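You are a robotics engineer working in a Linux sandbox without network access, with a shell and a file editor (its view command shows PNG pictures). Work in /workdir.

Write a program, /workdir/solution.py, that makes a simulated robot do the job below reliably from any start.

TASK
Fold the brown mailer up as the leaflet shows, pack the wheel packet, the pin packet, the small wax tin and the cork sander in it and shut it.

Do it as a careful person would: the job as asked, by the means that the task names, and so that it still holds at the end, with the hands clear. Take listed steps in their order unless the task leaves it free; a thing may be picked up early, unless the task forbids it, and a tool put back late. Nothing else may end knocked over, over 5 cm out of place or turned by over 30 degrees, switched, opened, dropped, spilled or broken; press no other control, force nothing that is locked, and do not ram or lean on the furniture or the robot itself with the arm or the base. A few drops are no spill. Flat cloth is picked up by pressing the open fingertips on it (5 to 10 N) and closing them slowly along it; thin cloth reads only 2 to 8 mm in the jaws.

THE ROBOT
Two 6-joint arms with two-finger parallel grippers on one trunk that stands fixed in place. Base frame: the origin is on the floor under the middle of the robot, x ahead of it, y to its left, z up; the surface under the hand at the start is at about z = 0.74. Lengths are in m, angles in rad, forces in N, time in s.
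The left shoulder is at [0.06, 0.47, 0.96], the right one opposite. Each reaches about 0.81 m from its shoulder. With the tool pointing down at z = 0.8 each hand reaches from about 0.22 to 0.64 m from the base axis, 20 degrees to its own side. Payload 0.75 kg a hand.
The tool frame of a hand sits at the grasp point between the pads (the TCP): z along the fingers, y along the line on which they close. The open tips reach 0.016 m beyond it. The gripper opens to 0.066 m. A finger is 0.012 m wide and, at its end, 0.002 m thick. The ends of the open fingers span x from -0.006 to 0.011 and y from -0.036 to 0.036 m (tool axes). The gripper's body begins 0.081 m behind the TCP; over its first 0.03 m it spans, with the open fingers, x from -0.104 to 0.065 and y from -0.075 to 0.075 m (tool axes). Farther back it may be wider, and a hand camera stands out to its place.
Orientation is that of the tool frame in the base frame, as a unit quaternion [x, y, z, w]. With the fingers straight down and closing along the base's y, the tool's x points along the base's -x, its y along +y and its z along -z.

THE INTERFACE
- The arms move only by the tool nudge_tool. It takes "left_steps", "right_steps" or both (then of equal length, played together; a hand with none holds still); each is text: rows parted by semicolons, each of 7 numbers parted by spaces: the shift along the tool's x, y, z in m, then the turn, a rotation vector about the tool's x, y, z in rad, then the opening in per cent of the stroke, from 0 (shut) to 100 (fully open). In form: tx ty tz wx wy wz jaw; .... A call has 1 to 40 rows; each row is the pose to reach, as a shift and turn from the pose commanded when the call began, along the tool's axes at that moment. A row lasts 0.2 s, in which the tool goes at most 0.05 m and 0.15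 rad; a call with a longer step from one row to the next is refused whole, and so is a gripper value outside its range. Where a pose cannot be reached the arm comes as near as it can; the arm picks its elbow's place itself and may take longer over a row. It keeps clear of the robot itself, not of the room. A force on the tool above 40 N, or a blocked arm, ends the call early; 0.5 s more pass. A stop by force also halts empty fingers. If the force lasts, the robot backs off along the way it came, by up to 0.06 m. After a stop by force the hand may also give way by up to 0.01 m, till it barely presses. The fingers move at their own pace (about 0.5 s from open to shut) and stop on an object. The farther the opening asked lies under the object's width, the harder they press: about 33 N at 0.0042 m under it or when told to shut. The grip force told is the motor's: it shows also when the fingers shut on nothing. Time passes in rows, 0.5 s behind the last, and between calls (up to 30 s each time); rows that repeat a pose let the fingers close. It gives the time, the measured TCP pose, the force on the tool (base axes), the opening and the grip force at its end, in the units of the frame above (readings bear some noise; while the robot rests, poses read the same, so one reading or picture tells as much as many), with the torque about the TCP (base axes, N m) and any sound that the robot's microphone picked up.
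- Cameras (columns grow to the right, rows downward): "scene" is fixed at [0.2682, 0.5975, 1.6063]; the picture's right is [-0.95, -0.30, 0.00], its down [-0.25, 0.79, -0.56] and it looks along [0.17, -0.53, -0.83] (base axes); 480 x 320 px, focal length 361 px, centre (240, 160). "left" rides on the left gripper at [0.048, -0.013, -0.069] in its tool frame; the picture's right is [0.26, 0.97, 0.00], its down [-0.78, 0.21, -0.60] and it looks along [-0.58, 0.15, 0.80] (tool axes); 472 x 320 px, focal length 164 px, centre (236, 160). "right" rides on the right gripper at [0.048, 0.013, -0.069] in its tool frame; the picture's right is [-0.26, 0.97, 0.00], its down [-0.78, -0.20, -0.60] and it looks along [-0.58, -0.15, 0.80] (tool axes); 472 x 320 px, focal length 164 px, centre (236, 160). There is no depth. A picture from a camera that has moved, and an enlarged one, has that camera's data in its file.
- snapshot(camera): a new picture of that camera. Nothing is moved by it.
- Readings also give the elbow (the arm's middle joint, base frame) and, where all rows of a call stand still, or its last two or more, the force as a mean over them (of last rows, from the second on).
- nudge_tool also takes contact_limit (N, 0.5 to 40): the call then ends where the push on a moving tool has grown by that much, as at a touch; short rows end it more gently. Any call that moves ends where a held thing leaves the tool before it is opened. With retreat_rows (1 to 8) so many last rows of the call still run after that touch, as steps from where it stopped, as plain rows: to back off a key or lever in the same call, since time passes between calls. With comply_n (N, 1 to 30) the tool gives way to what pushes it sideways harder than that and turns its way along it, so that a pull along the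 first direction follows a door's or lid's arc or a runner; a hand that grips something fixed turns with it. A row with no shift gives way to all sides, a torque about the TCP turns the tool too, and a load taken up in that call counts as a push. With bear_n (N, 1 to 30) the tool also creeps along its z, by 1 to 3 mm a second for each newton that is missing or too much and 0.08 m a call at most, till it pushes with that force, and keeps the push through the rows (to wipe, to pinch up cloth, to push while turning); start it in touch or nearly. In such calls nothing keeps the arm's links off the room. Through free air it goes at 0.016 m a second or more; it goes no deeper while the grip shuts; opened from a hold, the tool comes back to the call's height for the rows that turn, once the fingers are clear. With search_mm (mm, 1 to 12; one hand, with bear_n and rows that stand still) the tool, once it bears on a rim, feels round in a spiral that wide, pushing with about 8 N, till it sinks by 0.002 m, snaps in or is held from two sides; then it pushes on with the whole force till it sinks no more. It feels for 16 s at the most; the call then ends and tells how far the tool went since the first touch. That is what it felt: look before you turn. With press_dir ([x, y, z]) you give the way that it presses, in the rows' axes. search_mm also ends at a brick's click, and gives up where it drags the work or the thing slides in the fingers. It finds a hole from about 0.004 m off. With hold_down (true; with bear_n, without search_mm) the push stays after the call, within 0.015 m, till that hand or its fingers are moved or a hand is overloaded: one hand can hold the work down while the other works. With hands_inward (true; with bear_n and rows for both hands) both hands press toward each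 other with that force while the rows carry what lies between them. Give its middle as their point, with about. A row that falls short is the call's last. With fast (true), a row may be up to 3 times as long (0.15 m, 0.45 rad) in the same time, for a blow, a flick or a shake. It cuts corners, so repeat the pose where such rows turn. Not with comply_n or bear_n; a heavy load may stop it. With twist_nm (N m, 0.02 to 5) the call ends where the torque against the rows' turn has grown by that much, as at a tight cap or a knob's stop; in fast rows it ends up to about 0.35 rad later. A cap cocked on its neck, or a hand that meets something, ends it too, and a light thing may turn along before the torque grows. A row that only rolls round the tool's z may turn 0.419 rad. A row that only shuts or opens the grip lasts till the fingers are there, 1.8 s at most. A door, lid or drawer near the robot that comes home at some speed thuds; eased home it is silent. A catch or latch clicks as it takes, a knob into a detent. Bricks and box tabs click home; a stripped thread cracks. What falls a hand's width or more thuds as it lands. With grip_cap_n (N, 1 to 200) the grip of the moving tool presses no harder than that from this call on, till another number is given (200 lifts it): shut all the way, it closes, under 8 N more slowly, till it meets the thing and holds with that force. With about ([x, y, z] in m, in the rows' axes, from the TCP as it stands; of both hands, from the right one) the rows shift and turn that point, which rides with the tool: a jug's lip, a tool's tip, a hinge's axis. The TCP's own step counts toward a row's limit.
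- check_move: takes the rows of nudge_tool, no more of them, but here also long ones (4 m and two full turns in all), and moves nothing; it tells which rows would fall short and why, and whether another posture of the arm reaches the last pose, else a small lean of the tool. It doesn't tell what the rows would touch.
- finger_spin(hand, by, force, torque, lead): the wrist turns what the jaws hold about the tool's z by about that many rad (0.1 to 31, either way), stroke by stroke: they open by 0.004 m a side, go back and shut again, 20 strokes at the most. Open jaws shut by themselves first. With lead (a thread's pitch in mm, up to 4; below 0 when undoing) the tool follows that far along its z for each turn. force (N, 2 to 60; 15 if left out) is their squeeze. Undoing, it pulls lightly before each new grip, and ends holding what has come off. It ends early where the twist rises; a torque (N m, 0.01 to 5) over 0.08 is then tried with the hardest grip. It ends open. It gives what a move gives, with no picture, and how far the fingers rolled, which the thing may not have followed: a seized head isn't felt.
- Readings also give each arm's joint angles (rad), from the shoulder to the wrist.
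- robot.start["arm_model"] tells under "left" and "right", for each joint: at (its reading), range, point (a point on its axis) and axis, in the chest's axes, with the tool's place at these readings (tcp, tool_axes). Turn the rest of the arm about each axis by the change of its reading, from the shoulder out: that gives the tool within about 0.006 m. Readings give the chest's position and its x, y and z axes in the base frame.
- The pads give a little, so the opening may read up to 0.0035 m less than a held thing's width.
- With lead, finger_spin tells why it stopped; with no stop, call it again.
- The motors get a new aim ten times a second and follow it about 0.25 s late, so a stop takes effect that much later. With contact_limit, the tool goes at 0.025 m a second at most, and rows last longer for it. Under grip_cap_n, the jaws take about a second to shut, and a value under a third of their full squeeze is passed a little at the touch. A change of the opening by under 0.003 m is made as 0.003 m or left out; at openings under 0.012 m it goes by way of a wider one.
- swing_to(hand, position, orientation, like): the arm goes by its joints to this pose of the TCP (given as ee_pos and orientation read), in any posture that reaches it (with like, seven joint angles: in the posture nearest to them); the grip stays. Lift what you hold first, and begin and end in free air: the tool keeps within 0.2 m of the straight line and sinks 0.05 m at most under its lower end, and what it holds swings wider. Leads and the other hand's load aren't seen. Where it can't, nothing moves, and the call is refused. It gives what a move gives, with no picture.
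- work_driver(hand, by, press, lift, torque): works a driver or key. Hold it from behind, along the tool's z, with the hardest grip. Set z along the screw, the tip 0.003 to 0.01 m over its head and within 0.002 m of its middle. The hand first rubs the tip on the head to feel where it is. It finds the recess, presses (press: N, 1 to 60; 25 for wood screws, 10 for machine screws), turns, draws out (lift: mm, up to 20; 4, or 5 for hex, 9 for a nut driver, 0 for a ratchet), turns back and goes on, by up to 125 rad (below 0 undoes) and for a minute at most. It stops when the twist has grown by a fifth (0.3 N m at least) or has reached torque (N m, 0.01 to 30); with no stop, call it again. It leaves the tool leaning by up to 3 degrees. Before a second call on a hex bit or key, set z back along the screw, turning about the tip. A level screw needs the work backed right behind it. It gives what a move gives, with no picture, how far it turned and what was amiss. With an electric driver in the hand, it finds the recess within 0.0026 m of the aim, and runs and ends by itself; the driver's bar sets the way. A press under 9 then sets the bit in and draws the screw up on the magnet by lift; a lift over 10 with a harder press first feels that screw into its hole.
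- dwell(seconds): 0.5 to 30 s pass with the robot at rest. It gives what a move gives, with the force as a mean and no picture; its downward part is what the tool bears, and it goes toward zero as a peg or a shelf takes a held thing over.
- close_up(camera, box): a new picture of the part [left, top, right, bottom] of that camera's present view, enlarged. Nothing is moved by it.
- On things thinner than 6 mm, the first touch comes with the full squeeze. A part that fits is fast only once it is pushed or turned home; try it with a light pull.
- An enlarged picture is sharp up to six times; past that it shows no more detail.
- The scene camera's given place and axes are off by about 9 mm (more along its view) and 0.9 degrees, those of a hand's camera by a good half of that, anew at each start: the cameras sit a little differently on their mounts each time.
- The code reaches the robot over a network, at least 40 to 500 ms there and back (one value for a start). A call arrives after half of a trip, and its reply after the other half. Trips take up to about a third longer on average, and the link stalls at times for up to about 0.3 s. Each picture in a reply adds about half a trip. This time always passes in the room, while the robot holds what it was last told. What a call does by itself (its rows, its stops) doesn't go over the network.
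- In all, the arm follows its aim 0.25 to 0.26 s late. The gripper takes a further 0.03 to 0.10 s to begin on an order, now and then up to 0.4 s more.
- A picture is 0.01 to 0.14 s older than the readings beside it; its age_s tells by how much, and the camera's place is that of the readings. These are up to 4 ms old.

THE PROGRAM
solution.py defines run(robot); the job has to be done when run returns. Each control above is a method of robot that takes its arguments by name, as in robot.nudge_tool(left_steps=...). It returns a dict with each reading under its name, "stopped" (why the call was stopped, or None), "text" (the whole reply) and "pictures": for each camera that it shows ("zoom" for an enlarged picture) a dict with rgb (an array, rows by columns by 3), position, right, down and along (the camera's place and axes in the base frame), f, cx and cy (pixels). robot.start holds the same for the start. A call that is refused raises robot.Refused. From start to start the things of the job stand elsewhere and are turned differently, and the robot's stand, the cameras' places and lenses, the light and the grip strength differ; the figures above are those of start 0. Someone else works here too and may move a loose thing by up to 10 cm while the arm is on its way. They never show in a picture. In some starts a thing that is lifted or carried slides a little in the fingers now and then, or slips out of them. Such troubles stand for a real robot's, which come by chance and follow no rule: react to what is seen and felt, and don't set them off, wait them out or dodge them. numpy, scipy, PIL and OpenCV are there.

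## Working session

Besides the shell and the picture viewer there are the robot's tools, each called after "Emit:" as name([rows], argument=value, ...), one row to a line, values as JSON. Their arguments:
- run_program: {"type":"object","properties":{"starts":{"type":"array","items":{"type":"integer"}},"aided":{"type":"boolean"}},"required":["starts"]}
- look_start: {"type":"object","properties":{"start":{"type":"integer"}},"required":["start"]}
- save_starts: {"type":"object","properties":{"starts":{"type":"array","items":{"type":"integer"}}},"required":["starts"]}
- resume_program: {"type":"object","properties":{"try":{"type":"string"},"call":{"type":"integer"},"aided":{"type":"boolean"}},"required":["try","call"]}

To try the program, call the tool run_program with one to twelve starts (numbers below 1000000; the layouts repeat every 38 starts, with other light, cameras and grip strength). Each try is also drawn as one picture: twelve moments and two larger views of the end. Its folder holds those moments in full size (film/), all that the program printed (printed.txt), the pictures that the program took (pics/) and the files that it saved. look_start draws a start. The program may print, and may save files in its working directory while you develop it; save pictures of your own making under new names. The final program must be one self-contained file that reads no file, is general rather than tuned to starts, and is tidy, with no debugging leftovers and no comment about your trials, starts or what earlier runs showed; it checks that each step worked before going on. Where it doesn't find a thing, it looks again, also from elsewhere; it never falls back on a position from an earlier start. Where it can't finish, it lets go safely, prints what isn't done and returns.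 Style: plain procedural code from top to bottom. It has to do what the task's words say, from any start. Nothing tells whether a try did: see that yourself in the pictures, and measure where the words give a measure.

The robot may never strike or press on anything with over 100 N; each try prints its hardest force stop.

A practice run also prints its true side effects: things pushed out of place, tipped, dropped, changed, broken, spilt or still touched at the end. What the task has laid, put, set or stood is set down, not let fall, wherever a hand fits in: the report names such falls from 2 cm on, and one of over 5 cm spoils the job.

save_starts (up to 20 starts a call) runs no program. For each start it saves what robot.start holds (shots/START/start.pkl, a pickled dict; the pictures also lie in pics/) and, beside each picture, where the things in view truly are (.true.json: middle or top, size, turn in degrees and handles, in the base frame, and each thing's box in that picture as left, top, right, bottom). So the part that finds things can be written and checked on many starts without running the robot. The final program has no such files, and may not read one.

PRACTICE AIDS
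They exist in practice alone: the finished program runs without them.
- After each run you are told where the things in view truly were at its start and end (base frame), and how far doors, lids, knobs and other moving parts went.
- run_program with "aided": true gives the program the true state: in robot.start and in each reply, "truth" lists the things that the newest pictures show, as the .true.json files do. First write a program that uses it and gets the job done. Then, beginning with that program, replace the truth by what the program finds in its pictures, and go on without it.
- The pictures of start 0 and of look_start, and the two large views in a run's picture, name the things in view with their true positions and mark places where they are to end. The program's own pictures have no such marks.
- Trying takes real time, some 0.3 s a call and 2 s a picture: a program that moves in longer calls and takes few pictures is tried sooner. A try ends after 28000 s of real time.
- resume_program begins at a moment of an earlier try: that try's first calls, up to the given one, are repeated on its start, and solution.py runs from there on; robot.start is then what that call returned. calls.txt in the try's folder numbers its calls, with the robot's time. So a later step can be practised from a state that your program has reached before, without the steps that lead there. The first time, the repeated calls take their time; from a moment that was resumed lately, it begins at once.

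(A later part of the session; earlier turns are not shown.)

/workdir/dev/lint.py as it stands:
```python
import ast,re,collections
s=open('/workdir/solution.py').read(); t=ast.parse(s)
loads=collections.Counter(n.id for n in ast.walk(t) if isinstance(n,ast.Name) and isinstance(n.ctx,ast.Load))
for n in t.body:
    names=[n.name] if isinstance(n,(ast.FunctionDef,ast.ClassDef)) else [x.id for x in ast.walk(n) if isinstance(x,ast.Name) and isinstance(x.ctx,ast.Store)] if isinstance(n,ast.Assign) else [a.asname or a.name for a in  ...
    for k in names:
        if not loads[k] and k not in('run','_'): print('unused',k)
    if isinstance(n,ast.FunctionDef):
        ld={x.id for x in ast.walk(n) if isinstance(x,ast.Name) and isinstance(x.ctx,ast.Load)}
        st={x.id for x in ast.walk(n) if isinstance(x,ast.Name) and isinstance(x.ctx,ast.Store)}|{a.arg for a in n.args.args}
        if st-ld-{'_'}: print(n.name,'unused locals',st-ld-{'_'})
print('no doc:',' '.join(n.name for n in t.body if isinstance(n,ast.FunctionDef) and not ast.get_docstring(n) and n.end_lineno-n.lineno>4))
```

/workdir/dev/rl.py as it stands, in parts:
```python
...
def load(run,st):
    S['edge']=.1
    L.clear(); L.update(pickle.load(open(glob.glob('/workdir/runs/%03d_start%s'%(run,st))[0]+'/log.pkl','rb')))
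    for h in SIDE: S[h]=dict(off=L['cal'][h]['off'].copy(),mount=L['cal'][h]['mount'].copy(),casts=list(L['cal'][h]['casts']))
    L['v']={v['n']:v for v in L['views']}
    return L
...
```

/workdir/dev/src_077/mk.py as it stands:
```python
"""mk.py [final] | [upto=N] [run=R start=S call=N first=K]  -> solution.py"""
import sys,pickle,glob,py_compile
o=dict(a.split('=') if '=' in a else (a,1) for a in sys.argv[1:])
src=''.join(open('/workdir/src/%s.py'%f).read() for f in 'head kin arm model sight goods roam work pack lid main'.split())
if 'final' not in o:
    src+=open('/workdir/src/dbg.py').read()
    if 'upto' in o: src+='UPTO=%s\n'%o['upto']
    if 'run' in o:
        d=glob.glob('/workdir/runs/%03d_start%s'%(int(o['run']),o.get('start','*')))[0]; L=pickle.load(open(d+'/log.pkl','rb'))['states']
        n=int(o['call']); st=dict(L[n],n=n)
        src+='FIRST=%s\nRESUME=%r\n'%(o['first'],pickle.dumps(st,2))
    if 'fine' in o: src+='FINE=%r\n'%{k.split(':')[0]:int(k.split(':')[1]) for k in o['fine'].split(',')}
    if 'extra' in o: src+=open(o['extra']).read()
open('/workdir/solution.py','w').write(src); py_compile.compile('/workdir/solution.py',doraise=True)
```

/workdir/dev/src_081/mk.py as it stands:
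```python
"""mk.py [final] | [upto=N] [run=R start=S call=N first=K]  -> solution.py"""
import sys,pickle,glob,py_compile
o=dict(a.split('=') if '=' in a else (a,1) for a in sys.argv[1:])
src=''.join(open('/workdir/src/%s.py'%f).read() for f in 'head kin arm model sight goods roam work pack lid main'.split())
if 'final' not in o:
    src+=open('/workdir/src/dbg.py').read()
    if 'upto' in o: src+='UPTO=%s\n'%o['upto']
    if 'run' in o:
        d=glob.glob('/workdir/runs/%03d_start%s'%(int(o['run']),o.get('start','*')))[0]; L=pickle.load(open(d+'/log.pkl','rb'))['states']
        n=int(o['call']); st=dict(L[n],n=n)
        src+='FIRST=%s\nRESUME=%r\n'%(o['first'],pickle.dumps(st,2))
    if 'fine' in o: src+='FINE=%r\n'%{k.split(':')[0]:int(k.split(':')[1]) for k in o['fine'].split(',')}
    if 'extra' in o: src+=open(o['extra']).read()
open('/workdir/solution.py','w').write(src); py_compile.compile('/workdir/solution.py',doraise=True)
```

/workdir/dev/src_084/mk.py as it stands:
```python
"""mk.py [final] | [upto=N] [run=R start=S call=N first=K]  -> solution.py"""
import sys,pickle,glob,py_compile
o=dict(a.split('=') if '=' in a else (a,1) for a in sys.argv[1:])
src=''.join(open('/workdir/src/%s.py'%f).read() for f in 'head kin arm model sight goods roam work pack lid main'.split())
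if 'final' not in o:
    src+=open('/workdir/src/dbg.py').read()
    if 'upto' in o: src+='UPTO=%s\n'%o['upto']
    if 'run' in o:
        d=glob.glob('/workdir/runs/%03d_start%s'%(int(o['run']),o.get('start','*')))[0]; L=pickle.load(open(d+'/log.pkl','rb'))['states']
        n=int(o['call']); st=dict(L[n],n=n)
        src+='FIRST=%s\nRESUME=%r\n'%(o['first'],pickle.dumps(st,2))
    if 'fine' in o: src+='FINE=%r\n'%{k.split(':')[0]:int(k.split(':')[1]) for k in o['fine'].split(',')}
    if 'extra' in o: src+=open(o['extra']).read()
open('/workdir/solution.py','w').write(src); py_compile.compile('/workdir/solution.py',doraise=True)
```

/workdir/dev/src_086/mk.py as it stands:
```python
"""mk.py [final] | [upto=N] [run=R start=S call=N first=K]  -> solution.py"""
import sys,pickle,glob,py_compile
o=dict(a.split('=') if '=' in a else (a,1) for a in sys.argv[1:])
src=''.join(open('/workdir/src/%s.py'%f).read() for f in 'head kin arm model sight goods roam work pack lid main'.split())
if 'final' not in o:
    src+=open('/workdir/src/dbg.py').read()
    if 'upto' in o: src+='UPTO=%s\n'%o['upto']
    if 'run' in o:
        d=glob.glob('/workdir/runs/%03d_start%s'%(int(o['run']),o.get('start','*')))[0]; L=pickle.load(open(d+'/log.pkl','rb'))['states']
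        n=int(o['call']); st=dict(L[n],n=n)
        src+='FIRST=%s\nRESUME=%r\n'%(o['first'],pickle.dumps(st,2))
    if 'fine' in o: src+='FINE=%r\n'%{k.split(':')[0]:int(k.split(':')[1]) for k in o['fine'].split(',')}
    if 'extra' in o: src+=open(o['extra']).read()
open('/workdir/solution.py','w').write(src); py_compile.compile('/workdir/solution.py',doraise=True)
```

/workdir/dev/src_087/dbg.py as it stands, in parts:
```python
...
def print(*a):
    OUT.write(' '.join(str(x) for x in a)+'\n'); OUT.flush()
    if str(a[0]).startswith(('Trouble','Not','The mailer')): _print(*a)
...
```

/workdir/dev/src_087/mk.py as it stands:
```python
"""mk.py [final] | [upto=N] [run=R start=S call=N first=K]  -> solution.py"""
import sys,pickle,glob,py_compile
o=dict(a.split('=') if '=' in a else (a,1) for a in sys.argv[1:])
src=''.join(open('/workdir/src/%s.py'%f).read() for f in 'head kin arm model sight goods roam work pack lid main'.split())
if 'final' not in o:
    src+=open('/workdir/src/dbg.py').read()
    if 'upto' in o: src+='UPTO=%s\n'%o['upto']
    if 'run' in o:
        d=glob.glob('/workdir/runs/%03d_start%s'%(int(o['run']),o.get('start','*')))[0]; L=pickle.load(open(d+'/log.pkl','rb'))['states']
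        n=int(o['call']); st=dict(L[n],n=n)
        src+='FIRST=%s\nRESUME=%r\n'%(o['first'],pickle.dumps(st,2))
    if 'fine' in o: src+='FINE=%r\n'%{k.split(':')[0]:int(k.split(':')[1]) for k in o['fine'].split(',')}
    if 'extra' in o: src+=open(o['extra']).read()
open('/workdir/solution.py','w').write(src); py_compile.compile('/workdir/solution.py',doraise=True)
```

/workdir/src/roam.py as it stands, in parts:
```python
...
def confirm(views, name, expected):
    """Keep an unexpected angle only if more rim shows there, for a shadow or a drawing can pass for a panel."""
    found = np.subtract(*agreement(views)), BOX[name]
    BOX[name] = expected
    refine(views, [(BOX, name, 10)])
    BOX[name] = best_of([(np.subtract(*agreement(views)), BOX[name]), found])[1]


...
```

```bash
cd /workdir && cat > /tmp/e8.py <<'E'
import pickle,numpy as np
R=pickle.load(open('/tmp/e7.pkl','rb')); print(len(R))
print('ok changes',[(r[:5],r[5],r[6]) for r in R if r[5]!=r[6]])
K={}
for r in R:
    for e in r[7]:
        if r[6] and e[4]>15: K.setdefault(e[0],[]).append(e[4])
        elif r[6]: print(r[:5],e)
for k,v in K.items(): print(k,len(v),sorted(v)[:6],np.median(v))
print([(r[:5],e) for r in R if r[6] for e in r[7] if e[4]>15 and e[5] is not None and abs(e[2]-e[5])>12])
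E
python3 /tmp/e8.py | cut -c1-1500
```

```text
368
ok changes [(('079', '3', 542, 3, 16), False, True), (('079', '3', 545, 3, 16), False, True), (('080', '16', 168, 2, 1), False, True), (('084', '29', 500, 3, 2), False, True), (('084', '29', 500, 3, 16), False, True), (('084', '29', 500, 3, 2), False, True), (('088', '1015', 586, 3, 16), False, True), (('089', '16', 166, 2, 1), False, True)]
('079', '0', 201, 2, 3) ('earBR', 1, -24, -5, 5, None)
('079', '0', 1103, 2, 2) ('flap', 92, 121, 90, -27, 93.9)
('079', '0', 1115, 2, 2) ('flap', 90, 114, 90, 0, 88.1)
('079', '1', 1069, 2, 2) ('flap', 92, 118, 89, -13, 95.0)
('079', '2', 356, 2, 3) ('earBR', 1, -25, -11, 11, -23.8)
('079', '2', 526, 2, 1) ('outerL', 35, 12, 13, 0, 12.7)
('079', '2', 1275, 2, 2) ('flap', 92, 126, 90, -7, 94.2)
('079', '2', 1287, 2, 2) ('flap', 90, 114, 90, -24, 88.1)
('079', '3', 542, 3, 16) ('earFR', -27, 44, -28, -63, None)
('079', '3', 545, 3, 16) ('earFR', -27, 49, -30, -102, None)
('079', '3', 1190, 2, 2) ('flap', 92, 127, 90, -32, 95.6)
('079', '3', 1202, 2, 2) ('flap', 90, 113, 90, -2, 88.1)
('079', '45', 1082, 2, 2) ('flap', 90, 120, 90, -4, 88.1)
('079', '5', 199, 2, 3) ('earBR', 1, -25, -16, 2, None)
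('079', '5', 300, 2, 3) ('earFR', 2, -27, -24, 6, -28.4)
('079', '5', 341, 2, 2) ('earFL', 86, 64, 65, 3, None)
('079', '5', 1054, 2, 1) ('wingL', 92, 127, 92, 0, 91.1)
('079', '5', 1113, 2, 2) ('flap', 92, 125, 86, -60, 96.4)
('079', '5', 1125, 2, 2) ('flap', 90, 114, 90, -4, 88.1)
('079', '6', 283, 2, 3) ('earFR', 0, -28, -28, 0, -28.5)
('079', '6', 1076, 3, 2) ('flap', 92, 119, 97, -5, 94.5)
('080', '10', 290, 2, 3) ('earFR', 0, -27, -25, 0, -27.6)
('080', '10', 1105, 2, 2) ('flap', 92, 127, 90, -29, 95.2)
('080', '10', 1117, 2, 2) ('flap', 90, 120, 90, -4, 88.1)
('080', '11', 452, 3, 16) ('outerL', 90, 134, 92, -210, 89.6)
('080', '11', 452, 3, 16) ('topL', 80, 32, 74, -45, 80.2)
('080', '11', 1145, 2, 2) ('flap', 92, 124, 86, -17, 94.6)
('080', '11', 1157, 2, 2) ('flap', 90, 113, 89, -3, 88.1)
('080', '12', 281, 2, 3) ('earFR', 0, -28, -25, 2, -28.5)
('080', '12', 1100, 3, 2) ('flap', 92, 122, 99, -11, 94.0)
('080', '12', 1113, 2, 2) ('flap', 90, 114, 89, -2, 88.1)
('080', '13', 414, 2, 3) ('earBR', 2, -23, -15, 2, None)
('080', '13', 1307, 2, 2) ('flap', 92, 117, 85, -33, 95.6)
('080', '13', 1319, 2, 2) ('flap', 90, 113, 90, -2, 88.0)
('080', '14', 321, 3, 16) ('earFL', 12, 42, 12, 5, 0.0)
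('080', '15', 1057, 2, 1) ('wingL', 92, 117, 93, -22, 92.1)
('080', '15', 1124, 2, 2) ('flap', 90, 114, 90, -5, 88.1)
('080', '16', 168, 2, 1) ('earBL', 57, 127, 61, -109, 60.1)
('080', '16', 199, 2, 3) ('earBR', 1, -20, -12, 5, None)
('080', '16', 1140, 2, 2) ('flap', 92, 126, 90, -31, 94.1)
('080', '16', 1152, 2, 2) ('flap', 90, 113, 89, 0, 88.2)
('080', '17', 294, 2, 3) ('earFR', 0, -28, -23, -1, -28.4)
('080', '42', 395, 2, 3) ('earFR', 1, -28, -25, 2, -28.1)
('080', '42', 1190, 2, 2) ('flap', 92, 124, 89, -64, 96.1)
('080', '42', 1202, 2, 2) ('flap', 90, 114, 90, -7, 88.1)
('080', '8', 182, 3, 3) ('earBR', 0, -24, -16, 15, -23.8)
('080', '8', 283, 2, 3) ('earFR', 0, -29, -28, -1, -29.3)
('080', '8', 1066, 2, 2) ('flap', 92, 123, 89, -66, 95.6)
('081', '14', 192, 2, 3) ('earBR', 1, -24, -16, -3, None)
('081', '14', 450, 3, 16) ('earFL', 80, 123, 82, -29, 89.5)
('081', '14', 450, 3, 16) ('earBL', 80, 120, 83, -26, 89.5)
('081', '14', 554, 3, 16) ('outerL', 90, 53, 56, -27, 51.4)
('081', '14', 610, 3, 16) ('outerL', 90, 54, 55, -27, 51.4)
('081', '20', 1203, 2, 2) ('flap', 92, 124, 89, -32, 95.4)
('081', '20', 1218, 3, 2) ('flap', 90, 120, 90, 10, 88.1)
('081', '21', 196, 2, 3) ('earBR', 2, -24, -15, -11, None)
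('081', '21', 300, 2, 3) ('earFR', 2, -28, -24, 3, -28.6)
('081', '21', 1104, 2, 2) ('flap', 92, 123, 91, -31, 94.9)
('081', '23', 227, 2, 3) ('earBR', -1, -23, -14, 8, None)
('081', '23', 1261, 2, 2) ('flap', 90, 120, 90, -1, 88.1)
('081', '24', 333, 2, 3) ('earFR', 0, -30, -25, 3, -30.2)
('081', '24', 516, 2, 2) ('earBR', -47, -27, -27, 0, None)
('081', '24', 1124, 2, 2) ('flap', 92, 122, 90, -51, 95.2)
('081', '29', 327, 2, 3) ('earFR', 0, -28, -24, 6, -27.6)
('081', '29', 1525, 2, 2) ('flap', 92, 116, 92, -6, 95.2)
('081', '30', 1090, 2, 2) ('flap', 92, 119, 85, -62, 94.4)
('081', '33', 194, 2, 3) ('earBR', 0, -24, -16, -6, None)
('081', '33', 1084, 2, 2) ('flap', 92, 121, 91, -71, 95.4)
('081', '33', 1096, 2, 2) ('flap', 90, 114, 90, -3, 88.2)
('081', '35', 402, 2, 3) ('earFR', 1, -27, -17, 9, -28.9)
('081', '35', 1129, 2, 1) ('wingL', 92, 125, 92, -40, 91.5)
('081', '37', 543, 2, 3) ('earBR', 1, -26, -23, -1, None)
('081', '37', 674, 2, 3) ('earFR', 2, -27, -24, -2, -28.1)
('081', '37', 1468, 2, 2) ('flap', 92, 121, 93, -63, 93.9)
('081', '37', 1484, 3, 2) ('flap', 90, 114, 90, -1, 88.1)
('084', '14', 325, 2, 3) ('earFR', 1, -27, -23, -3, -27.0)
('084', '14', 1141, 2, 2) ('flap', 92, 124, 91, -37, 95.5)
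('084', '18', 181, 2, 3) ('earBR', 1, -24, -14, 8, None)
('084', '18', 1099, 2, 2) ('flap', 92, 122, 89, 15, 95.1)
('084', '18', 1111, 2, 2) ('flap', 90, 112, 89, -1, 88.1)
('084', '19', 1109, 2, 2) ('flap', 92, 123, 86, -56, 94.8)
('084', '19', 1124, 3, 2) ('flap', 90, 114, 90, -23, 88.1)
('084', '22', 175, 2, 3) ('earBR', 1, -24, -12, 14, None)
('084', '22', 300, 2, 3) ('earFR', 1, -27, -22, 2, -27.3)
('084', '22', 1112, 2, 2) ('flap', 92, 121, 91, -67, 95.4)
('084', '22', 1124, 2, 2) ('flap', 90, 114, 90, -3, 88.1)
('084', '25', 1091, 2, 2) ('flap', 92, 119, 90, -65, 94.7)
('084', '27', 1119, 2, 2) ('flap', 92, 122, 88, -61, 96.0)
('084', '29', 210, 2, 3) ('earBR', 0, -23, -15, -6, None)
('084', '29', 312, 2, 3) ('earFR', 0, -28, -28, 0, -28.3)
('084', '29', 500, 3, 2) ('earBR', -23, 74, -24, -95, None)
('084', '29', 500, 3, 16) ('earBR', -23, 74, -25, -100, None)
('084', '29', 500, 3, 2) ('earBR', -23, 74, -24, -95, None)
('084', '29', 503, 3, 2) ('earFR', -28, 61, -34, -112, None)
('084', '29', 1118, 2, 2) ('flap', 92, 120, 89, -71, 93.5)
('084', '31', 220, 2, 3) ('earBR', 0, -23, -15, -19, None)
('084', '31', 1144, 2, 2) ('flap', 92, 121, 88, -59, 94.6)
('084', '32', 1129, 3, 2) ('flap', 90, 120, 90, 11, 88.1)
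('084', '34', 179, 2, 3) ('earBR', 1, -23, -15, -13, None)
('084', '34', 344, 2, 1) ('outerL', 35, 11, 11, 0, 11.3)
('084', '37', 226, 2, 3) ('earBR', 1, -25, -23, 1, None)
('084', '37', 358, 2, 3) ('earFR', 1, -26, -21, 0, -27.3)
('084', '37', 1163, 2, 2) ('flap', 92, 118, 88, -10, 95.2)
('084', '37', 1175, 2, 2) ('flap', 90, 114, 90, -4, 88.1)
('088', '1015', 302, 2, 3) ('earFR', -1, -27, -27, 0, -27.3)
('088', '1015', 505, 3, 2) ('earFR', -28, 5, -3, -2, None)
('088', '1015', 532, 2, 1) ('outerR', 35, 4, 5, 0, 0.7)
('088', '1015', 586, 3, 16) ('outerR', 35, -22, 8, 4, 0.0)
('088', '1015', 586, 3, 16) ('topR', -1, 33, 12, 12, 11.2)
('088', '1015', 586, 3, 16) ('earFR', 80, 42, 83, -15, 2.7)
('088', '1015', 586, 3, 16) ('wingL', -1, -66, 3, -122, -8.7)
('088', '1015', 589, 3, 16) ('topR', -1, 25, -1, 14, 11.2)
('088', '1015', 589, 3, 16) ('earFR', 80, 46, 83, -28, 2.7)
('089', '1015', 334, 2, 3) ('earFR', -1, -28, -28, 0, -28.4)
('089', '12', 296, 2, 3) ('earFR', 1, -27, -24, -1, -27.5)
('089', '14', 361, 2, 3) ('earFR', 1, -27, -22, 1, -26.8)
('089', '16', 166, 2, 1) ('earBL', 57, 126, 60, -120, 59.2)
('089', '16', 197, 2, 3) ('earBR', 0, -23, -9, 3, None)
('089', '25', 179, 2, 3) ('earBR', 0, -24, -11, -11, None)
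('089', '8', 184, 3, 3) ('earBR', 1, 49, -17, -76, -23.8)
('089', '8', 372, 2, 3) ('earFR', 0, -26, -25, 1, -26.9)
earFR 58 [32, 45, 51, 51, 56, 57] 92.0
earBR 54 [17, 21, 28, 30, 33, 38] 134.0
earBL 44 [75, 98, 98, 99, 106, 109] 120.0
earFL 43 [65, 68, 70, 73, 74, 74] 87.0
topL 4 [29, 88, 94, 211] 91.0
outerL 1 [28] 28.0
flap 2 [20, 72] 46.0
lid 2 [796, 951] 873.5
outerR 1 [22] 22.0
[(('081', '14', 450, 3, 16), ('topL', 80, 53, 68, 29, 74.3)), (('081', '14', 501, 3, 16), ('topL', 54, -34, 22, 211, 42.7)), (('081', '14', 554, 3, 16), ('topL', 80, 8, 27, 94, 21.0)), (('081', '14', 610, 3, 16), ('topL', 80, -8, 22, 88, 21.0)), (('081', '24', 231, 3, 3), ('earBR', 1, -47, 1, 41, -24.8)), (('081', '35', 240, 3, 3), ('earBR', 1, -48, 2, 51, -23.9)), (('084', '32', 1113, 3, 2), ('flap', 92, 124, 99, 20, 94.2)), (('088', '1015', 586, 3, 16), ('flap', 2, 50, 7, 72, 1.4))]
```

```bash
cd /workdir && python3 src/mk.py final && python3 dev/lint.py; md5sum solution.py; cp solution.py dev/final_090.py; rm -rf dev/src_090; cp -r src dev/src_090; diff dev/final_086.py solution.py
```

```text
no doc: 
ef9abc25437ab0ca0068cd383279c6da  solution.py
877a878,885
> def confirm(views, name, expected):
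>     """Keep an unexpected angle only if more rim shows there, for a shadow or a drawing can pass for a panel."""
>     found = np.subtract(*agreement(views)), BOX[name]
>     BOX[name] = expected
>     refine(views, [(BOX, name, 10)])
>     BOX[name] = best_of([(np.subtract(*agreement(views)), BOX[name]), found])[1]
> 
> 
898a907,909
>     for name in loose:
>         if abs(BOX[name] - expected[name]) > 20:
>             confirm(views, name, expected[name])
1151c1162
<     b = on_panel(ear, (su * 131, -86), angles, off)
---
>     b = on_panel(ear, (su * 128, -86), angles, off)
1159,1161c1170,1172
<     for _ in range(4):
<         if min(BOX[back], BOX[front]) > 72:
<             return
---
>     for ear in (back, front):  # one that is still out may show only its edge, so it is out till it is seen in
>         BOX[ear] = min(BOX[ear], 0)
>     for _ in range(9):
1168,1169c1179
<             BOX[back] = 85
<         if BOX[front] <= 72:
---
>         elif BOX[front] <= 72:
1174c1184,1185
<             BOX[front] = 86
---
>         else:
>             return
1546a1558
>         hold_down(-su, loose=[wing])
1549d1560
<         hold_down(-su)
```

Emit:
run_program(starts=[1024,1025,1026,1027,1028,1029,1030,1031,1032,1033,1034,1035])

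```text
start 1024: the program ran to its end; ended at 2176 s after 1122 calls; force stops 0; side effects: none; picture: runs/090_start1024/film.png
truly, at the start (base frame, m): brown mailer middle [0.33, 0.13, 0.741], turned -84.0 degrees; wheel packet middle [0.423, -0.206, 0.765], turned -6.0 degrees; brown mailer inside top [0.334, 0.13, 0.743], turned -84.0 degrees; pin packet middle [0.421, -0.278, 0.765], turned 7.0 degrees; small wax tin middle [0.329, -0.206, 0.765], turned -90.0 degrees; cork sander middle [0.329, -0.278, 0.765], turned -12.0 degrees; brown mailer right outer wall middle [0.343, 0.008, 0.741], turned to -0.0 degrees (shut 90.0, open 0.0); brown mailer right wall top middle [0.346, -0.024, 0.741], turned to 0.0 degrees (shut 90.0, open 0.0); brown mailer right back ear middle [0.426, 0.025, 0.741], turned to 0.0 degrees (shut 90.0, open 0.0); brown mailer right inner wall middle [0.35, -0.056, 0.741], turned to 0.0 degrees (shut 90.0, open 0.0); brown mailer right front ear middle [0.258, 0.007, 0.741], turned to -0.0 degrees (shut 90.0, open 0.0); brown mailer back wall middle [0.415, 0.139, 0.741], turned to -0.0 degrees (shut 90.0, open 0.0); brown mailer front wall middle [0.246, 0.121, 0.741], turned to 0.0 degrees (shut 90.0, open 0.0); brown mailer right lid wing middle [0.51, 0.045, 0.741], turned to 0.0 degrees (shut 90.0, open 0.0); brown mailer lid middle [0.499, 0.148, 0.741], turned to -0.0 degrees (shut 90.0, open 0.0); goods board middle [0.375, -0.24, 0.748], turned -90.0 degrees
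truly, at the end (base frame, m): goods board middle [0.375, -0.24, 0.748], turned -90.0 degrees; brown mailer left wall top middle [0.416, 0.312, 0.799], turned to 92.5 degrees (shut 90.0, open 0.0); brown mailer left outer wall middle [0.416, 0.315, 0.771], turned to 89.5 degrees (shut 90.0, open 0.0); brown mailer left inner wall middle [0.416, 0.308, 0.771], turned to 86.8 degrees (shut 90.0, open 0.0); brown mailer lid middle [0.422, 0.222, 0.797], turned to 91.5 degrees (shut 90.0, open 0.0); brown mailer front wall middle [0.365, 0.218, 0.77], turned to 89.3 degrees (shut 90.0, open 0.0); brown mailer back wall middle [0.477, 0.225, 0.771], turned to 90.9 degrees (shut 90.0, open 0.0)
truly, parts that move: brown mailer right outer wall turns from 90 (shut) to 0 (open) degrees: -0 at the start, -3.3 to 90.5 on the way, 89.6 at the end; brown mailer right wall top turns from 90 (shut) to 0 (open) degrees: 0 at the start, -0.6 to 98.3 on the way, 94.6 at the end; brown mailer right back ear turns from 90 (shut) to 0 (open) degrees: 0 at the start, -23.6 to 160.4 on the way, 89.5 at the end; brown mailer right inner wall turns from 90 (shut) to 0 (open) degrees: 0 at the start, 0 to 113.6 on the way, 84.6 at the end; brown mailer right front ear turns from 90 (shut) to 0 (open) degrees: -0 at the start, -26.3 to 122.3 on the way, 89.5 at the end; brown mailer back wall turns from 90 (shut) to 0 (open) degrees: -0 at the start, -0.4 to 154.3 on the way, 90.9 at the end; brown mailer front wall turns from 90 (shut) to 0 (open) degrees: 0 at the start, -1.7 to 155 on the way, 89.3 at the end; brown mailer right lid wing turns from 90 (shut) to 0 (open) degrees: 0 at the start, 0 to 156 on the way, 89.8 at the end
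The mailer is folded, packed and shut.

start 1025: the program ran to its end; ended at 2076 s after 1128 calls; force stops 0; side effects: none; picture: runs/090_start1025/film.png
truly, at the start (base frame, m): brown mailer middle [0.373, 0.141, 0.741], turned -51.0 degrees; wheel packet middle [0.473, -0.156, 0.765], turned -6.0 degrees; brown mailer inside top [0.376, 0.143, 0.743], turned -51.0 degrees; pin packet middle [0.471, -0.228, 0.765], turned 7.0 degrees; small wax tin middle [0.379, -0.156, 0.765], turned -90.0 degrees; cork sander middle [0.379, -0.228, 0.765], turned -12.0 degrees; brown mailer front wall middle [0.307, 0.088, 0.741], turned to 0.0 degrees (shut 90.0, open 0.0); brown mailer right front ear middle [0.379, -0.002, 0.741], turned to -0.0 degrees (shut 90.0, open 0.0); brown mailer right outer wall middle [0.45, 0.045, 0.741], turned to -0.0 degrees (shut 90.0, open 0.0); brown mailer left front ear middle [0.236, 0.178, 0.741], turned to -0.0 degrees (shut 90.0, open 0.0); brown mailer back wall middle [0.44, 0.194, 0.741], turned to -0.0 degrees (shut 90.0, open 0.0); brown mailer right wall top middle [0.47, 0.02, 0.741], turned to 0.0 degrees (shut 90.0, open 0.0); brown mailer left outer wall middle [0.297, 0.236, 0.741], turned to -0.0 degrees (shut 90.0, open 0.0); brown mailer right back ear middle [0.511, 0.104, 0.741], turned to 0.0 degrees (shut 90.0, open 0.0); brown mailer right inner wall middle [0.49, -0.005, 0.741], turned to 0.0 degrees (shut 90.0, open 0.0); brown mailer left wall top middle [0.276, 0.262, 0.741], turned to 0.0 degrees (shut 90.0, open 0.0)
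truly, at the end (base frame, m): goods board middle [0.425, -0.19, 0.748], turned -90.0 degrees; brown mailer left wall top middle [0.401, 0.32, 0.799], turned to 92.7 degrees (shut 90.0, open 0.0); brown mailer left inner wall middle [0.401, 0.316, 0.771], turned to 86.5 degrees (shut 90.0, open 0.0); brown mailer lid middle [0.408, 0.23, 0.797], turned to 91.4 degrees (shut 90.0, open 0.0); brown mailer front wall middle [0.351, 0.225, 0.77], turned to 89.3 degrees (shut 90.0, open 0.0); brown mailer tuck flap middle [0.354, 0.225, 0.769], turned to 88.1 degrees (shut 90.0, open 0.0); brown mailer back wall middle [0.464, 0.234, 0.771], turned to 91.0 degrees (shut 90.0, open 0.0)
truly, parts that move: brown mailer front wall turns from 90 (shut) to 0 (open) degrees: 0 at the start, 0 to 155.3 on the way, 89.3 at the end; brown mailer right front ear turns from 90 (shut) to 0 (open) degrees: -0 at the start, -54.2 to 121.6 on the way, 89.5 at the end; brown mailer right outer wall turns from 90 (shut) to 0 (open) degrees: -0 at the start, -2.5 to 90.4 on the way, 89.5 at the end; brown mailer left front ear turns from 90 (shut) to 0 (open) degrees: -0 at the start, -55.5 to 149.1 on the way, 89.5 at the end; brown mailer back wall turns from 90 (shut) to 0 (open) degrees: -0 at the start, -0.2 to 154.5 on the way, 91 at the end; brown mailer right wall top turns from 90 (shut) to 0 (open) degrees: 0 at the start, -0.5 to 98.3 on the way, 93.9 at the end; brown mailer left outer wall turns from 90 (shut) to 0 (open) degrees: -0 at the start, -0 to 90.4 on the way, 89.5 at the end; brown mailer right back ear turns from 90 (shut) to 0 (open) degrees: 0 at the start, -23.8 to 155.3 on the way, 89.5 at the end
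The mailer is folded, packed and shut.

start 1026: the program ran to its end; ended at 2553 s after 1185 calls; force stops 0; side effects: none; picture: runs/090_start1026/film.png
truly, at the start (base frame, m): brown mailer middle [0.326, 0.183, 0.741], turned -122.0 degrees; wheel packet middle [0.379, -0.19, 0.765], turned -167.0 degrees; brown mailer inside top [0.329, 0.181, 0.743], turned -122.0 degrees; pin packet middle [0.358, -0.121, 0.765], turned -154.0 degrees; small wax tin middle [0.468, -0.16, 0.765], turned 109.0 degrees; cork sander middle [0.445, -0.092, 0.765], turned -173.0 degrees; goods board middle [0.413, -0.142, 0.748], turned 109.0 degrees; brown mailer right lid wing middle [0.417, 0.006, 0.741], turned to 0.0 degrees (shut 90.0, open 0.0); brown mailer back wall middle [0.399, 0.138, 0.741], turned to -0.0 degrees (shut 90.0, open 0.0); brown mailer front wall middle [0.253, 0.228, 0.741], turned to 0.0 degrees (shut 90.0, open 0.0); brown mailer right outer wall middle [0.262, 0.079, 0.741], turned to -0.0 degrees (shut 90.0, open 0.0); brown mailer right back ear middle [0.338, 0.041, 0.741], turned to 0.0 degrees (shut 90.0, open 0.0); brown mailer right wall top middle [0.245, 0.051, 0.741], turned to 0.0 degrees (shut 90.0, open 0.0); brown mailer left outer wall middle [0.39, 0.288, 0.741], turned to -0.0 degrees (shut 90.0, open 0.0); brown mailer right inner wall middle [0.228, 0.024, 0.741], turned to 0.0 degrees (shut 90.0, open 0.0); brown mailer left back ear middle [0.458, 0.237, 0.741], turned to 0.0 degrees (shut 90.0, open 0.0)
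truly, at the end (base frame, m): goods board middle [0.413, -0.142, 0.748], turned 109.0 degrees; brown mailer left wall top middle [0.405, 0.319, 0.799], turned to 92.5 degrees (shut 90.0, open 0.0); brown mailer left outer wall middle [0.404, 0.323, 0.771], turned to 89.5 degrees (shut 90.0, open 0.0); brown mailer left inner wall middle [0.405, 0.316, 0.771], turned to 86.8 degrees (shut 90.0, open 0.0); brown mailer left lid wing middle [0.406, 0.311, 0.776], turned to 90.8 degrees (shut 90.0, open 0.0); brown mailer lid middle [0.417, 0.23, 0.797], turned to 91.4 degrees (shut 90.0, open 0.0); brown mailer front wall middle [0.36, 0.223, 0.77], turned to 89.3 degrees (shut 90.0, open 0.0); brown mailer back wall middle [0.472, 0.237, 0.771], turned to 91.0 degrees (shut 90.0, open 0.0)
truly, parts that move: brown mailer right lid wing turns from 90 (shut) to 0 (open) degrees: 0 at the start, 0 to 153.8 on the way, 89.6 at the end; brown mailer back wall turns from 90 (shut) to 0 (open) degrees: -0 at the start, -0.1 to 154.2 on the way, 91 at the end; brown mailer front wall turns from 90 (shut) to 0 (open) degrees: 0 at the start, -0.2 to 155.6 on the way, 89.3 at the end; brown mailer right outer wall turns from 90 (shut) to 0 (open) degrees: -0 at the start, -2.5 to 90.4 on the way, 89.5 at the end; brown mailer right back ear turns from 90 (shut) to 0 (open) degrees: 0 at the start, -24.1 to 156.6 on the way, 89.5 at the end; brown mailer right wall top turns from 90 (shut) to 0 (open) degrees: 0 at the start, -0.4 to 98.6 on the way, 94.3 at the end; brown mailer left outer wall turns from 90 (shut) to 0 (open) degrees: -0 at the start, -0.2 to 90.4 on the way, 89.5 at the end; brown mailer right inner wall turns from 90 (shut) to 0 (open) degrees: 0 at the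 start, 0 to 112.8 on the way, 85 at the end
Trouble: the right hand felt nothing where the mailer should be
The mailer is folded, packed and shut.

start 1027: the program ran to its end; ended at 2458 s after 1147 calls; force stops 0; side effects: none; picture: runs/090_start1027/film.png
truly, at the start (base frame, m): brown mailer middle [0.31, 0.213, 0.741], turned -89.0 degrees; wheel packet middle [0.297, -0.123, 0.765], turned 180.0 degrees; brown mailer inside top [0.314, 0.214, 0.743], turned -89.0 degrees; pin packet middle [0.291, -0.051, 0.765], turned -167.0 degrees; small wax tin middle [0.39, -0.113, 0.765], turned 96.0 degrees; cork sander middle [0.383, -0.041, 0.765], turned 174.0 degrees; brown mailer back wall middle [0.396, 0.215, 0.741], turned to -0.0 degrees (shut 90.0, open 0.0); brown mailer right back ear middle [0.397, 0.101, 0.741], turned to 0.0 degrees (shut 90.0, open 0.0); brown mailer lid middle [0.48, 0.217, 0.741], turned to -0.0 degrees (shut 90.0, open 0.0); goods board middle [0.341, -0.084, 0.748], turned 96.0 degrees; brown mailer right outer wall middle [0.313, 0.091, 0.741], turned to -0.0 degrees (shut 90.0, open 0.0); brown mailer left back ear middle [0.392, 0.33, 0.741], turned to 0.0 degrees (shut 90.0, open 0.0); brown mailer right lid wing middle [0.483, 0.114, 0.741], turned to 0.0 degrees (shut 90.0, open 0.0); brown mailer front wall middle [0.225, 0.212, 0.741], turned to 0.0 degrees (shut 90.0, open 0.0); brown mailer right wall top middle [0.314, 0.059, 0.741], turned to 0.0 degrees (shut 90.0, open 0.0); brown mailer left outer wall middle [0.308, 0.336, 0.741], turned to -0.0 degrees (shut 90.0, open 0.0)
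truly, at the end (base frame, m): brown mailer left wall top middle [0.411, 0.315, 0.799], turned to 92.3 degrees (shut 90.0, open 0.0); goods board middle [0.341, -0.084, 0.748], turned 96.0 degrees; brown mailer left outer wall middle [0.411, 0.318, 0.771], turned to 89.5 degrees (shut 90.0, open 0.0); brown mailer left inner wall middle [0.411, 0.311, 0.771], turned to 87.0 degrees (shut 90.0, open 0.0); brown mailer left lid wing middle [0.412, 0.306, 0.776], turned to 90.9 degrees (shut 90.0, open 0.0); brown mailer lid middle [0.418, 0.225, 0.797], turned to 91.4 degrees (shut 90.0, open 0.0); brown mailer front wall middle [0.361, 0.22, 0.77], turned to 89.3 degrees (shut 90.0, open 0.0); brown mailer back wall middle [0.474, 0.229, 0.771], turned to 91.0 degrees (shut 90.0, open 0.0)
truly, parts that move: brown mailer back wall turns from 90 (shut) to 0 (open) degrees: -0 at the start, -0 to 154.2 on the way, 91 at the end; brown mailer right back ear turns from 90 (shut) to 0 (open) degrees: 0 at the start, -24.2 to 152.6 on the way, 89.5 at the end; brown mailer lid turns from 90 (shut) to 0 (open) degrees: -0 at the start, -11.4 to 91.5 on the way, 91.4 at the end; brown mailer right outer wall turns from 90 (shut) to 0 (open) degrees: -0 at the start, -3 to 90.4 on the way, 89.5 at the end; brown mailer left back ear turns from 90 (shut) to 0 (open) degrees: 0 at the start, -55.4 to 149.6 on the way, 89.5 at the end; brown mailer right lid wing turns from 90 (shut) to 0 (open) degrees: 0 at the start, 0 to 154.6 on the way, 89.8 at the end; brown mailer front wall turns from 90 (shut) to 0 (open) degrees: 0 at the start, -0.5 to 156.1 on the way, 89.3 at the end; brown mailer right wall top turns from 90 (shut) to 0 (open) degrees: 0 at the start, -0.4 to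 99.3 on the way, 93.8 at the end
The mailer is folded, packed and shut.

start 1028: the program ran to its end; ended at 2236 s after 1175 calls; force stops 0; side effects: none; picture: runs/090_start1028/film.png
truly, at the start (base frame, m): brown mailer middle [0.264, 0.288, 0.741], turned -111.0 degrees; wheel packet middle [0.329, -0.044, 0.765], turned 69.0 degrees; brown mailer inside top [0.267, 0.286, 0.743], turned -111.0 degrees; pin packet middle [0.398, -0.065, 0.765], turned 82.0 degrees; small wax tin middle [0.305, -0.135, 0.765], turned -15.0 degrees; cork sander middle [0.374, -0.154, 0.765], turned 63.0 degrees; brown mailer lid middle [0.422, 0.226, 0.741], turned to -0.0 degrees (shut 90.0, open 0.0); brown mailer back wall middle [0.344, 0.256, 0.741], turned to -0.0 degrees (shut 90.0, open 0.0); brown mailer left lid wing middle [0.46, 0.322, 0.741], turned to 0.0 degrees (shut 90.0, open 0.0); brown mailer left back ear middle [0.384, 0.364, 0.741], turned to 0.0 degrees (shut 90.0, open 0.0); brown mailer tuck flap middle [0.496, 0.197, 0.741], turned to -0.0 degrees (shut 90.0, open 0.0); brown mailer left outer wall middle [0.308, 0.402, 0.741], turned to -0.0 degrees (shut 90.0, open 0.0); brown mailer right lid wing middle [0.385, 0.129, 0.741], turned to 0.0 degrees (shut 90.0, open 0.0); goods board middle [0.349, -0.1, 0.748], turned -15.0 degrees; brown mailer left wall top middle [0.32, 0.432, 0.741], turned to 0.0 degrees (shut 90.0, open 0.0); brown mailer right back ear middle [0.3, 0.15, 0.741], turned to 0.0 degrees (shut 90.0, open 0.0)
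truly, at the end (base frame, m): goods board middle [0.349, -0.1, 0.748], turned -15.0 degrees; brown mailer left wall top middle [0.404, 0.313, 0.799], turned to 92.8 degrees (shut 90.0, open 0.0); brown mailer left outer wall middle [0.404, 0.316, 0.771], turned to 89.5 degrees (shut 90.0, open 0.0); brown mailer left lid wing middle [0.406, 0.305, 0.776], turned to 89.0 degrees (shut 90.0, open 0.0); brown mailer lid middle [0.412, 0.223, 0.797], turned to 91.5 degrees (shut 90.0, open 0.0); brown mailer front wall middle [0.355, 0.219, 0.77], turned to 89.3 degrees (shut 90.0, open 0.0); brown mailer back wall middle [0.467, 0.228, 0.771], turned to 91.0 degrees (shut 90.0, open 0.0)
truly, parts that move: brown mailer lid turns from 90 (shut) to 0 (open) degrees: -0 at the start, -10.6 to 91.5 on the way, 91.5 at the end; brown mailer back wall turns from 90 (shut) to 0 (open) degrees: -0 at the start, -0.6 to 154.1 on the way, 91 at the end; brown mailer left lid wing turns from 90 (shut) to 0 (open) degrees: 0 at the start, -0.2 to 156.3 on the way, 89 at the end; brown mailer left back ear turns from 90 (shut) to 0 (open) degrees: 0 at the start, -55.1 to 142.4 on the way, 89.5 at the end; brown mailer tuck flap turns from 90 (shut) to 0 (open) degrees: -0 at the start, -2.4 to 117.8 on the way, 88.1 at the end; brown mailer left outer wall turns from 90 (shut) to 0 (open) degrees: -0 at the start, -0.1 to 90.4 on the way, 89.5 at the end; brown mailer right lid wing turns from 90 (shut) to 0 (open) degrees: 0 at the start, 0 to 153.7 on the way, 89.9 at the end; brown mailer left wall top turns from 90 (shut) to 0 (open) degrees: 0 at the start, -0.1 to 95.7 on the way, 92.8 at the end
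The mailer is folded, packed and shut.

start 1029: the program ran to its end; ended at 2239 s after 1217 calls; force stops 0; side effects: none; picture: runs/090_start1029/film.png
truly, at the start (base frame, m): brown mailer middle [0.342, 0.143, 0.741], turned -102.0 degrees; wheel packet middle [0.367, -0.193, 0.765], turned 121.0 degrees; brown mailer inside top [0.346, 0.142, 0.743], turned -102.0 degrees; pin packet middle [0.425, -0.151, 0.765], turned 134.0 degrees; small wax tin middle [0.424, -0.268, 0.765], turned 37.0 degrees; cork sander middle [0.481, -0.225, 0.765], turned 115.0 degrees; brown mailer back wall middle [0.426, 0.125, 0.741], turned to -0.0 degrees (shut 90.0, open 0.0); brown mailer left back ear middle [0.448, 0.238, 0.741], turned to 0.0 degrees (shut 90.0, open 0.0); brown mailer left outer wall middle [0.367, 0.263, 0.741], turned to -0.0 degrees (shut 90.0, open 0.0); brown mailer lid middle [0.508, 0.108, 0.741], turned to -0.0 degrees (shut 90.0, open 0.0); brown mailer right back ear middle [0.401, 0.013, 0.741], turned to 0.0 degrees (shut 90.0, open 0.0); brown mailer front wall middle [0.259, 0.16, 0.741], turned to 0.0 degrees (shut 90.0, open 0.0); brown mailer right outer wall middle [0.317, 0.023, 0.741], turned to -0.0 degrees (shut 90.0, open 0.0); brown mailer left wall top middle [0.374, 0.295, 0.741], turned to 0.0 degrees (shut 90.0, open 0.0); brown mailer left lid wing middle [0.53, 0.209, 0.741], turned to 0.0 degrees (shut 90.0, open 0.0); brown mailer left front ear middle [0.283, 0.273, 0.741], turned to -0.0 degrees (shut 90.0, open 0.0)
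truly, at the end (base frame, m): goods board middle [0.423, -0.211, 0.748], turned 37.0 degrees; brown mailer left wall top middle [0.419, 0.316, 0.8], turned to 88.5 degrees (shut 90.0, open 0.0); brown mailer left outer wall middle [0.419, 0.32, 0.771], turned to 89.5 degrees (shut 90.0, open 0.0); brown mailer left inner wall middle [0.419, 0.312, 0.771], turned to 90.8 degrees (shut 90.0, open 0.0); brown mailer lid middle [0.426, 0.226, 0.797], turned to 91.4 degrees (shut 90.0, open 0.0); brown mailer front wall middle [0.368, 0.222, 0.77], turned to 89.3 degrees (shut 90.0, open 0.0); brown mailer back wall middle [0.481, 0.23, 0.771], turned to 91.0 degrees (shut 90.0, open 0.0)
truly, parts that move: brown mailer back wall turns from 90 (shut) to 0 (open) degrees: -0 at the start, -0.3 to 154.3 on the way, 91 at the end; brown mailer left back ear turns from 90 (shut) to 0 (open) degrees: 0 at the start, -54 to 140.4 on the way, 89.5 at the end; brown mailer left outer wall turns from 90 (shut) to 0 (open) degrees: -0 at the start, -0.3 to 90.6 on the way, 89.5 at the end; brown mailer lid turns from 90 (shut) to 0 (open) degrees: -0 at the start, -9.7 to 91.5 on the way, 91.4 at the end; brown mailer right back ear turns from 90 (shut) to 0 (open) degrees: 0 at the start, -23.3 to 158.1 on the way, 89.5 at the end; brown mailer front wall turns from 90 (shut) to 0 (open) degrees: 0 at the start, 0 to 155.7 on the way, 89.3 at the end; brown mailer right outer wall turns from 90 (shut) to 0 (open) degrees: -0 at the start, -6.6 to 90.4 on the way, 89.6 at the end; brown mailer left wall top turns from 90 (shut) to 0 (open) degrees: 0 at the start, -0.1 to 91.2 on the way, 88.5 at the end
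The mailer is folded, packed and shut.

start 1030: the program ran to its end; ended at 2219 s after 1176 calls; force stops 0; side effects: none; picture: runs/090_start1030/film.png
truly, at the start (base frame, m): brown mailer middle [0.312, 0.186, 0.741], turned -65.0 degrees; wheel packet middle [0.342, -0.158, 0.765], turned 75.0 degrees; brown mailer inside top [0.315, 0.188, 0.743], turned -65.0 degrees; pin packet middle [0.413, -0.172, 0.765], turned 88.0 degrees; small wax tin middle [0.327, -0.251, 0.765], turned -9.0 degrees; cork sander middle [0.398, -0.262, 0.765], turned 69.0 degrees; brown mailer right outer wall middle [0.364, 0.076, 0.741], turned to -0.0 degrees (shut 90.0, open 0.0); brown mailer right front ear middle [0.285, 0.047, 0.741], turned to -0.0 degrees (shut 90.0, open 0.0); brown mailer right wall top middle [0.378, 0.046, 0.741], turned to 0.0 degrees (shut 90.0, open 0.0); brown mailer front wall middle [0.235, 0.15, 0.741], turned to 0.0 degrees (shut 90.0, open 0.0); brown mailer right back ear middle [0.437, 0.119, 0.741], turned to 0.0 degrees (shut 90.0, open 0.0); goods board middle [0.368, -0.211, 0.748], turned -9.0 degrees; brown mailer back wall middle [0.389, 0.223, 0.741], turned to -0.0 degrees (shut 90.0, open 0.0); brown mailer right inner wall middle [0.392, 0.018, 0.741], turned to 0.0 degrees (shut 90.0, open 0.0); brown mailer right lid wing middle [0.51, 0.166, 0.741], turned to 0.0 degrees (shut 90.0, open 0.0); brown mailer left outer wall middle [0.259, 0.297, 0.741], turned to -0.0 degrees (shut 90.0, open 0.0)
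truly, at the end (base frame, m): goods board middle [0.368, -0.211, 0.748], turned -9.0 degrees; brown mailer left wall top middle [0.404, 0.318, 0.799], turned to 92.7 degrees (shut 90.0, open 0.0); brown mailer left outer wall middle [0.404, 0.321, 0.771], turned to 89.5 degrees (shut 90.0, open 0.0); brown mailer left inner wall middle [0.404, 0.314, 0.771], turned to 86.6 degrees (shut 90.0, open 0.0); brown mailer lid middle [0.413, 0.228, 0.797], turned to 91.5 degrees (shut 90.0, open 0.0); brown mailer front wall middle [0.356, 0.223, 0.77], turned to 89.3 degrees (shut 90.0, open 0.0); brown mailer tuck flap middle [0.359, 0.223, 0.769], turned to 88.1 degrees (shut 90.0, open 0.0); brown mailer back wall middle [0.468, 0.233, 0.771], turned to 91.0 degrees (shut 90.0, open 0.0)
truly, parts that move: brown mailer right outer wall turns from 90 (shut) to 0 (open) degrees: -0 at the start, -4.3 to 90.5 on the way, 89.5 at the end; brown mailer right front ear turns from 90 (shut) to 0 (open) degrees: -0 at the start, -55.6 to 122.3 on the way, 89.5 at the end; brown mailer right wall top turns from 90 (shut) to 0 (open) degrees: 0 at the start, -0.5 to 99.4 on the way, 93.7 at the end; brown mailer front wall turns from 90 (shut) to 0 (open) degrees: 0 at the start, 0 to 155.7 on the way, 89.3 at the end; brown mailer right back ear turns from 90 (shut) to 0 (open) degrees: 0 at the start, -24 to 154.4 on the way, 89.5 at the end; brown mailer back wall turns from 90 (shut) to 0 (open) degrees: -0 at the start, -0.2 to 154.6 on the way, 91 at the end; brown mailer right inner wall turns from 90 (shut) to 0 (open) degrees: 0 at the start, 0 to 109 on the way, 85.6 at the end; brown mailer right lid wing turns from 90 (shut) to 0 (open) degrees: 0 at the start,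 0 to 156.3 on the way, 91.2 at the end
The mailer is folded, packed and shut.

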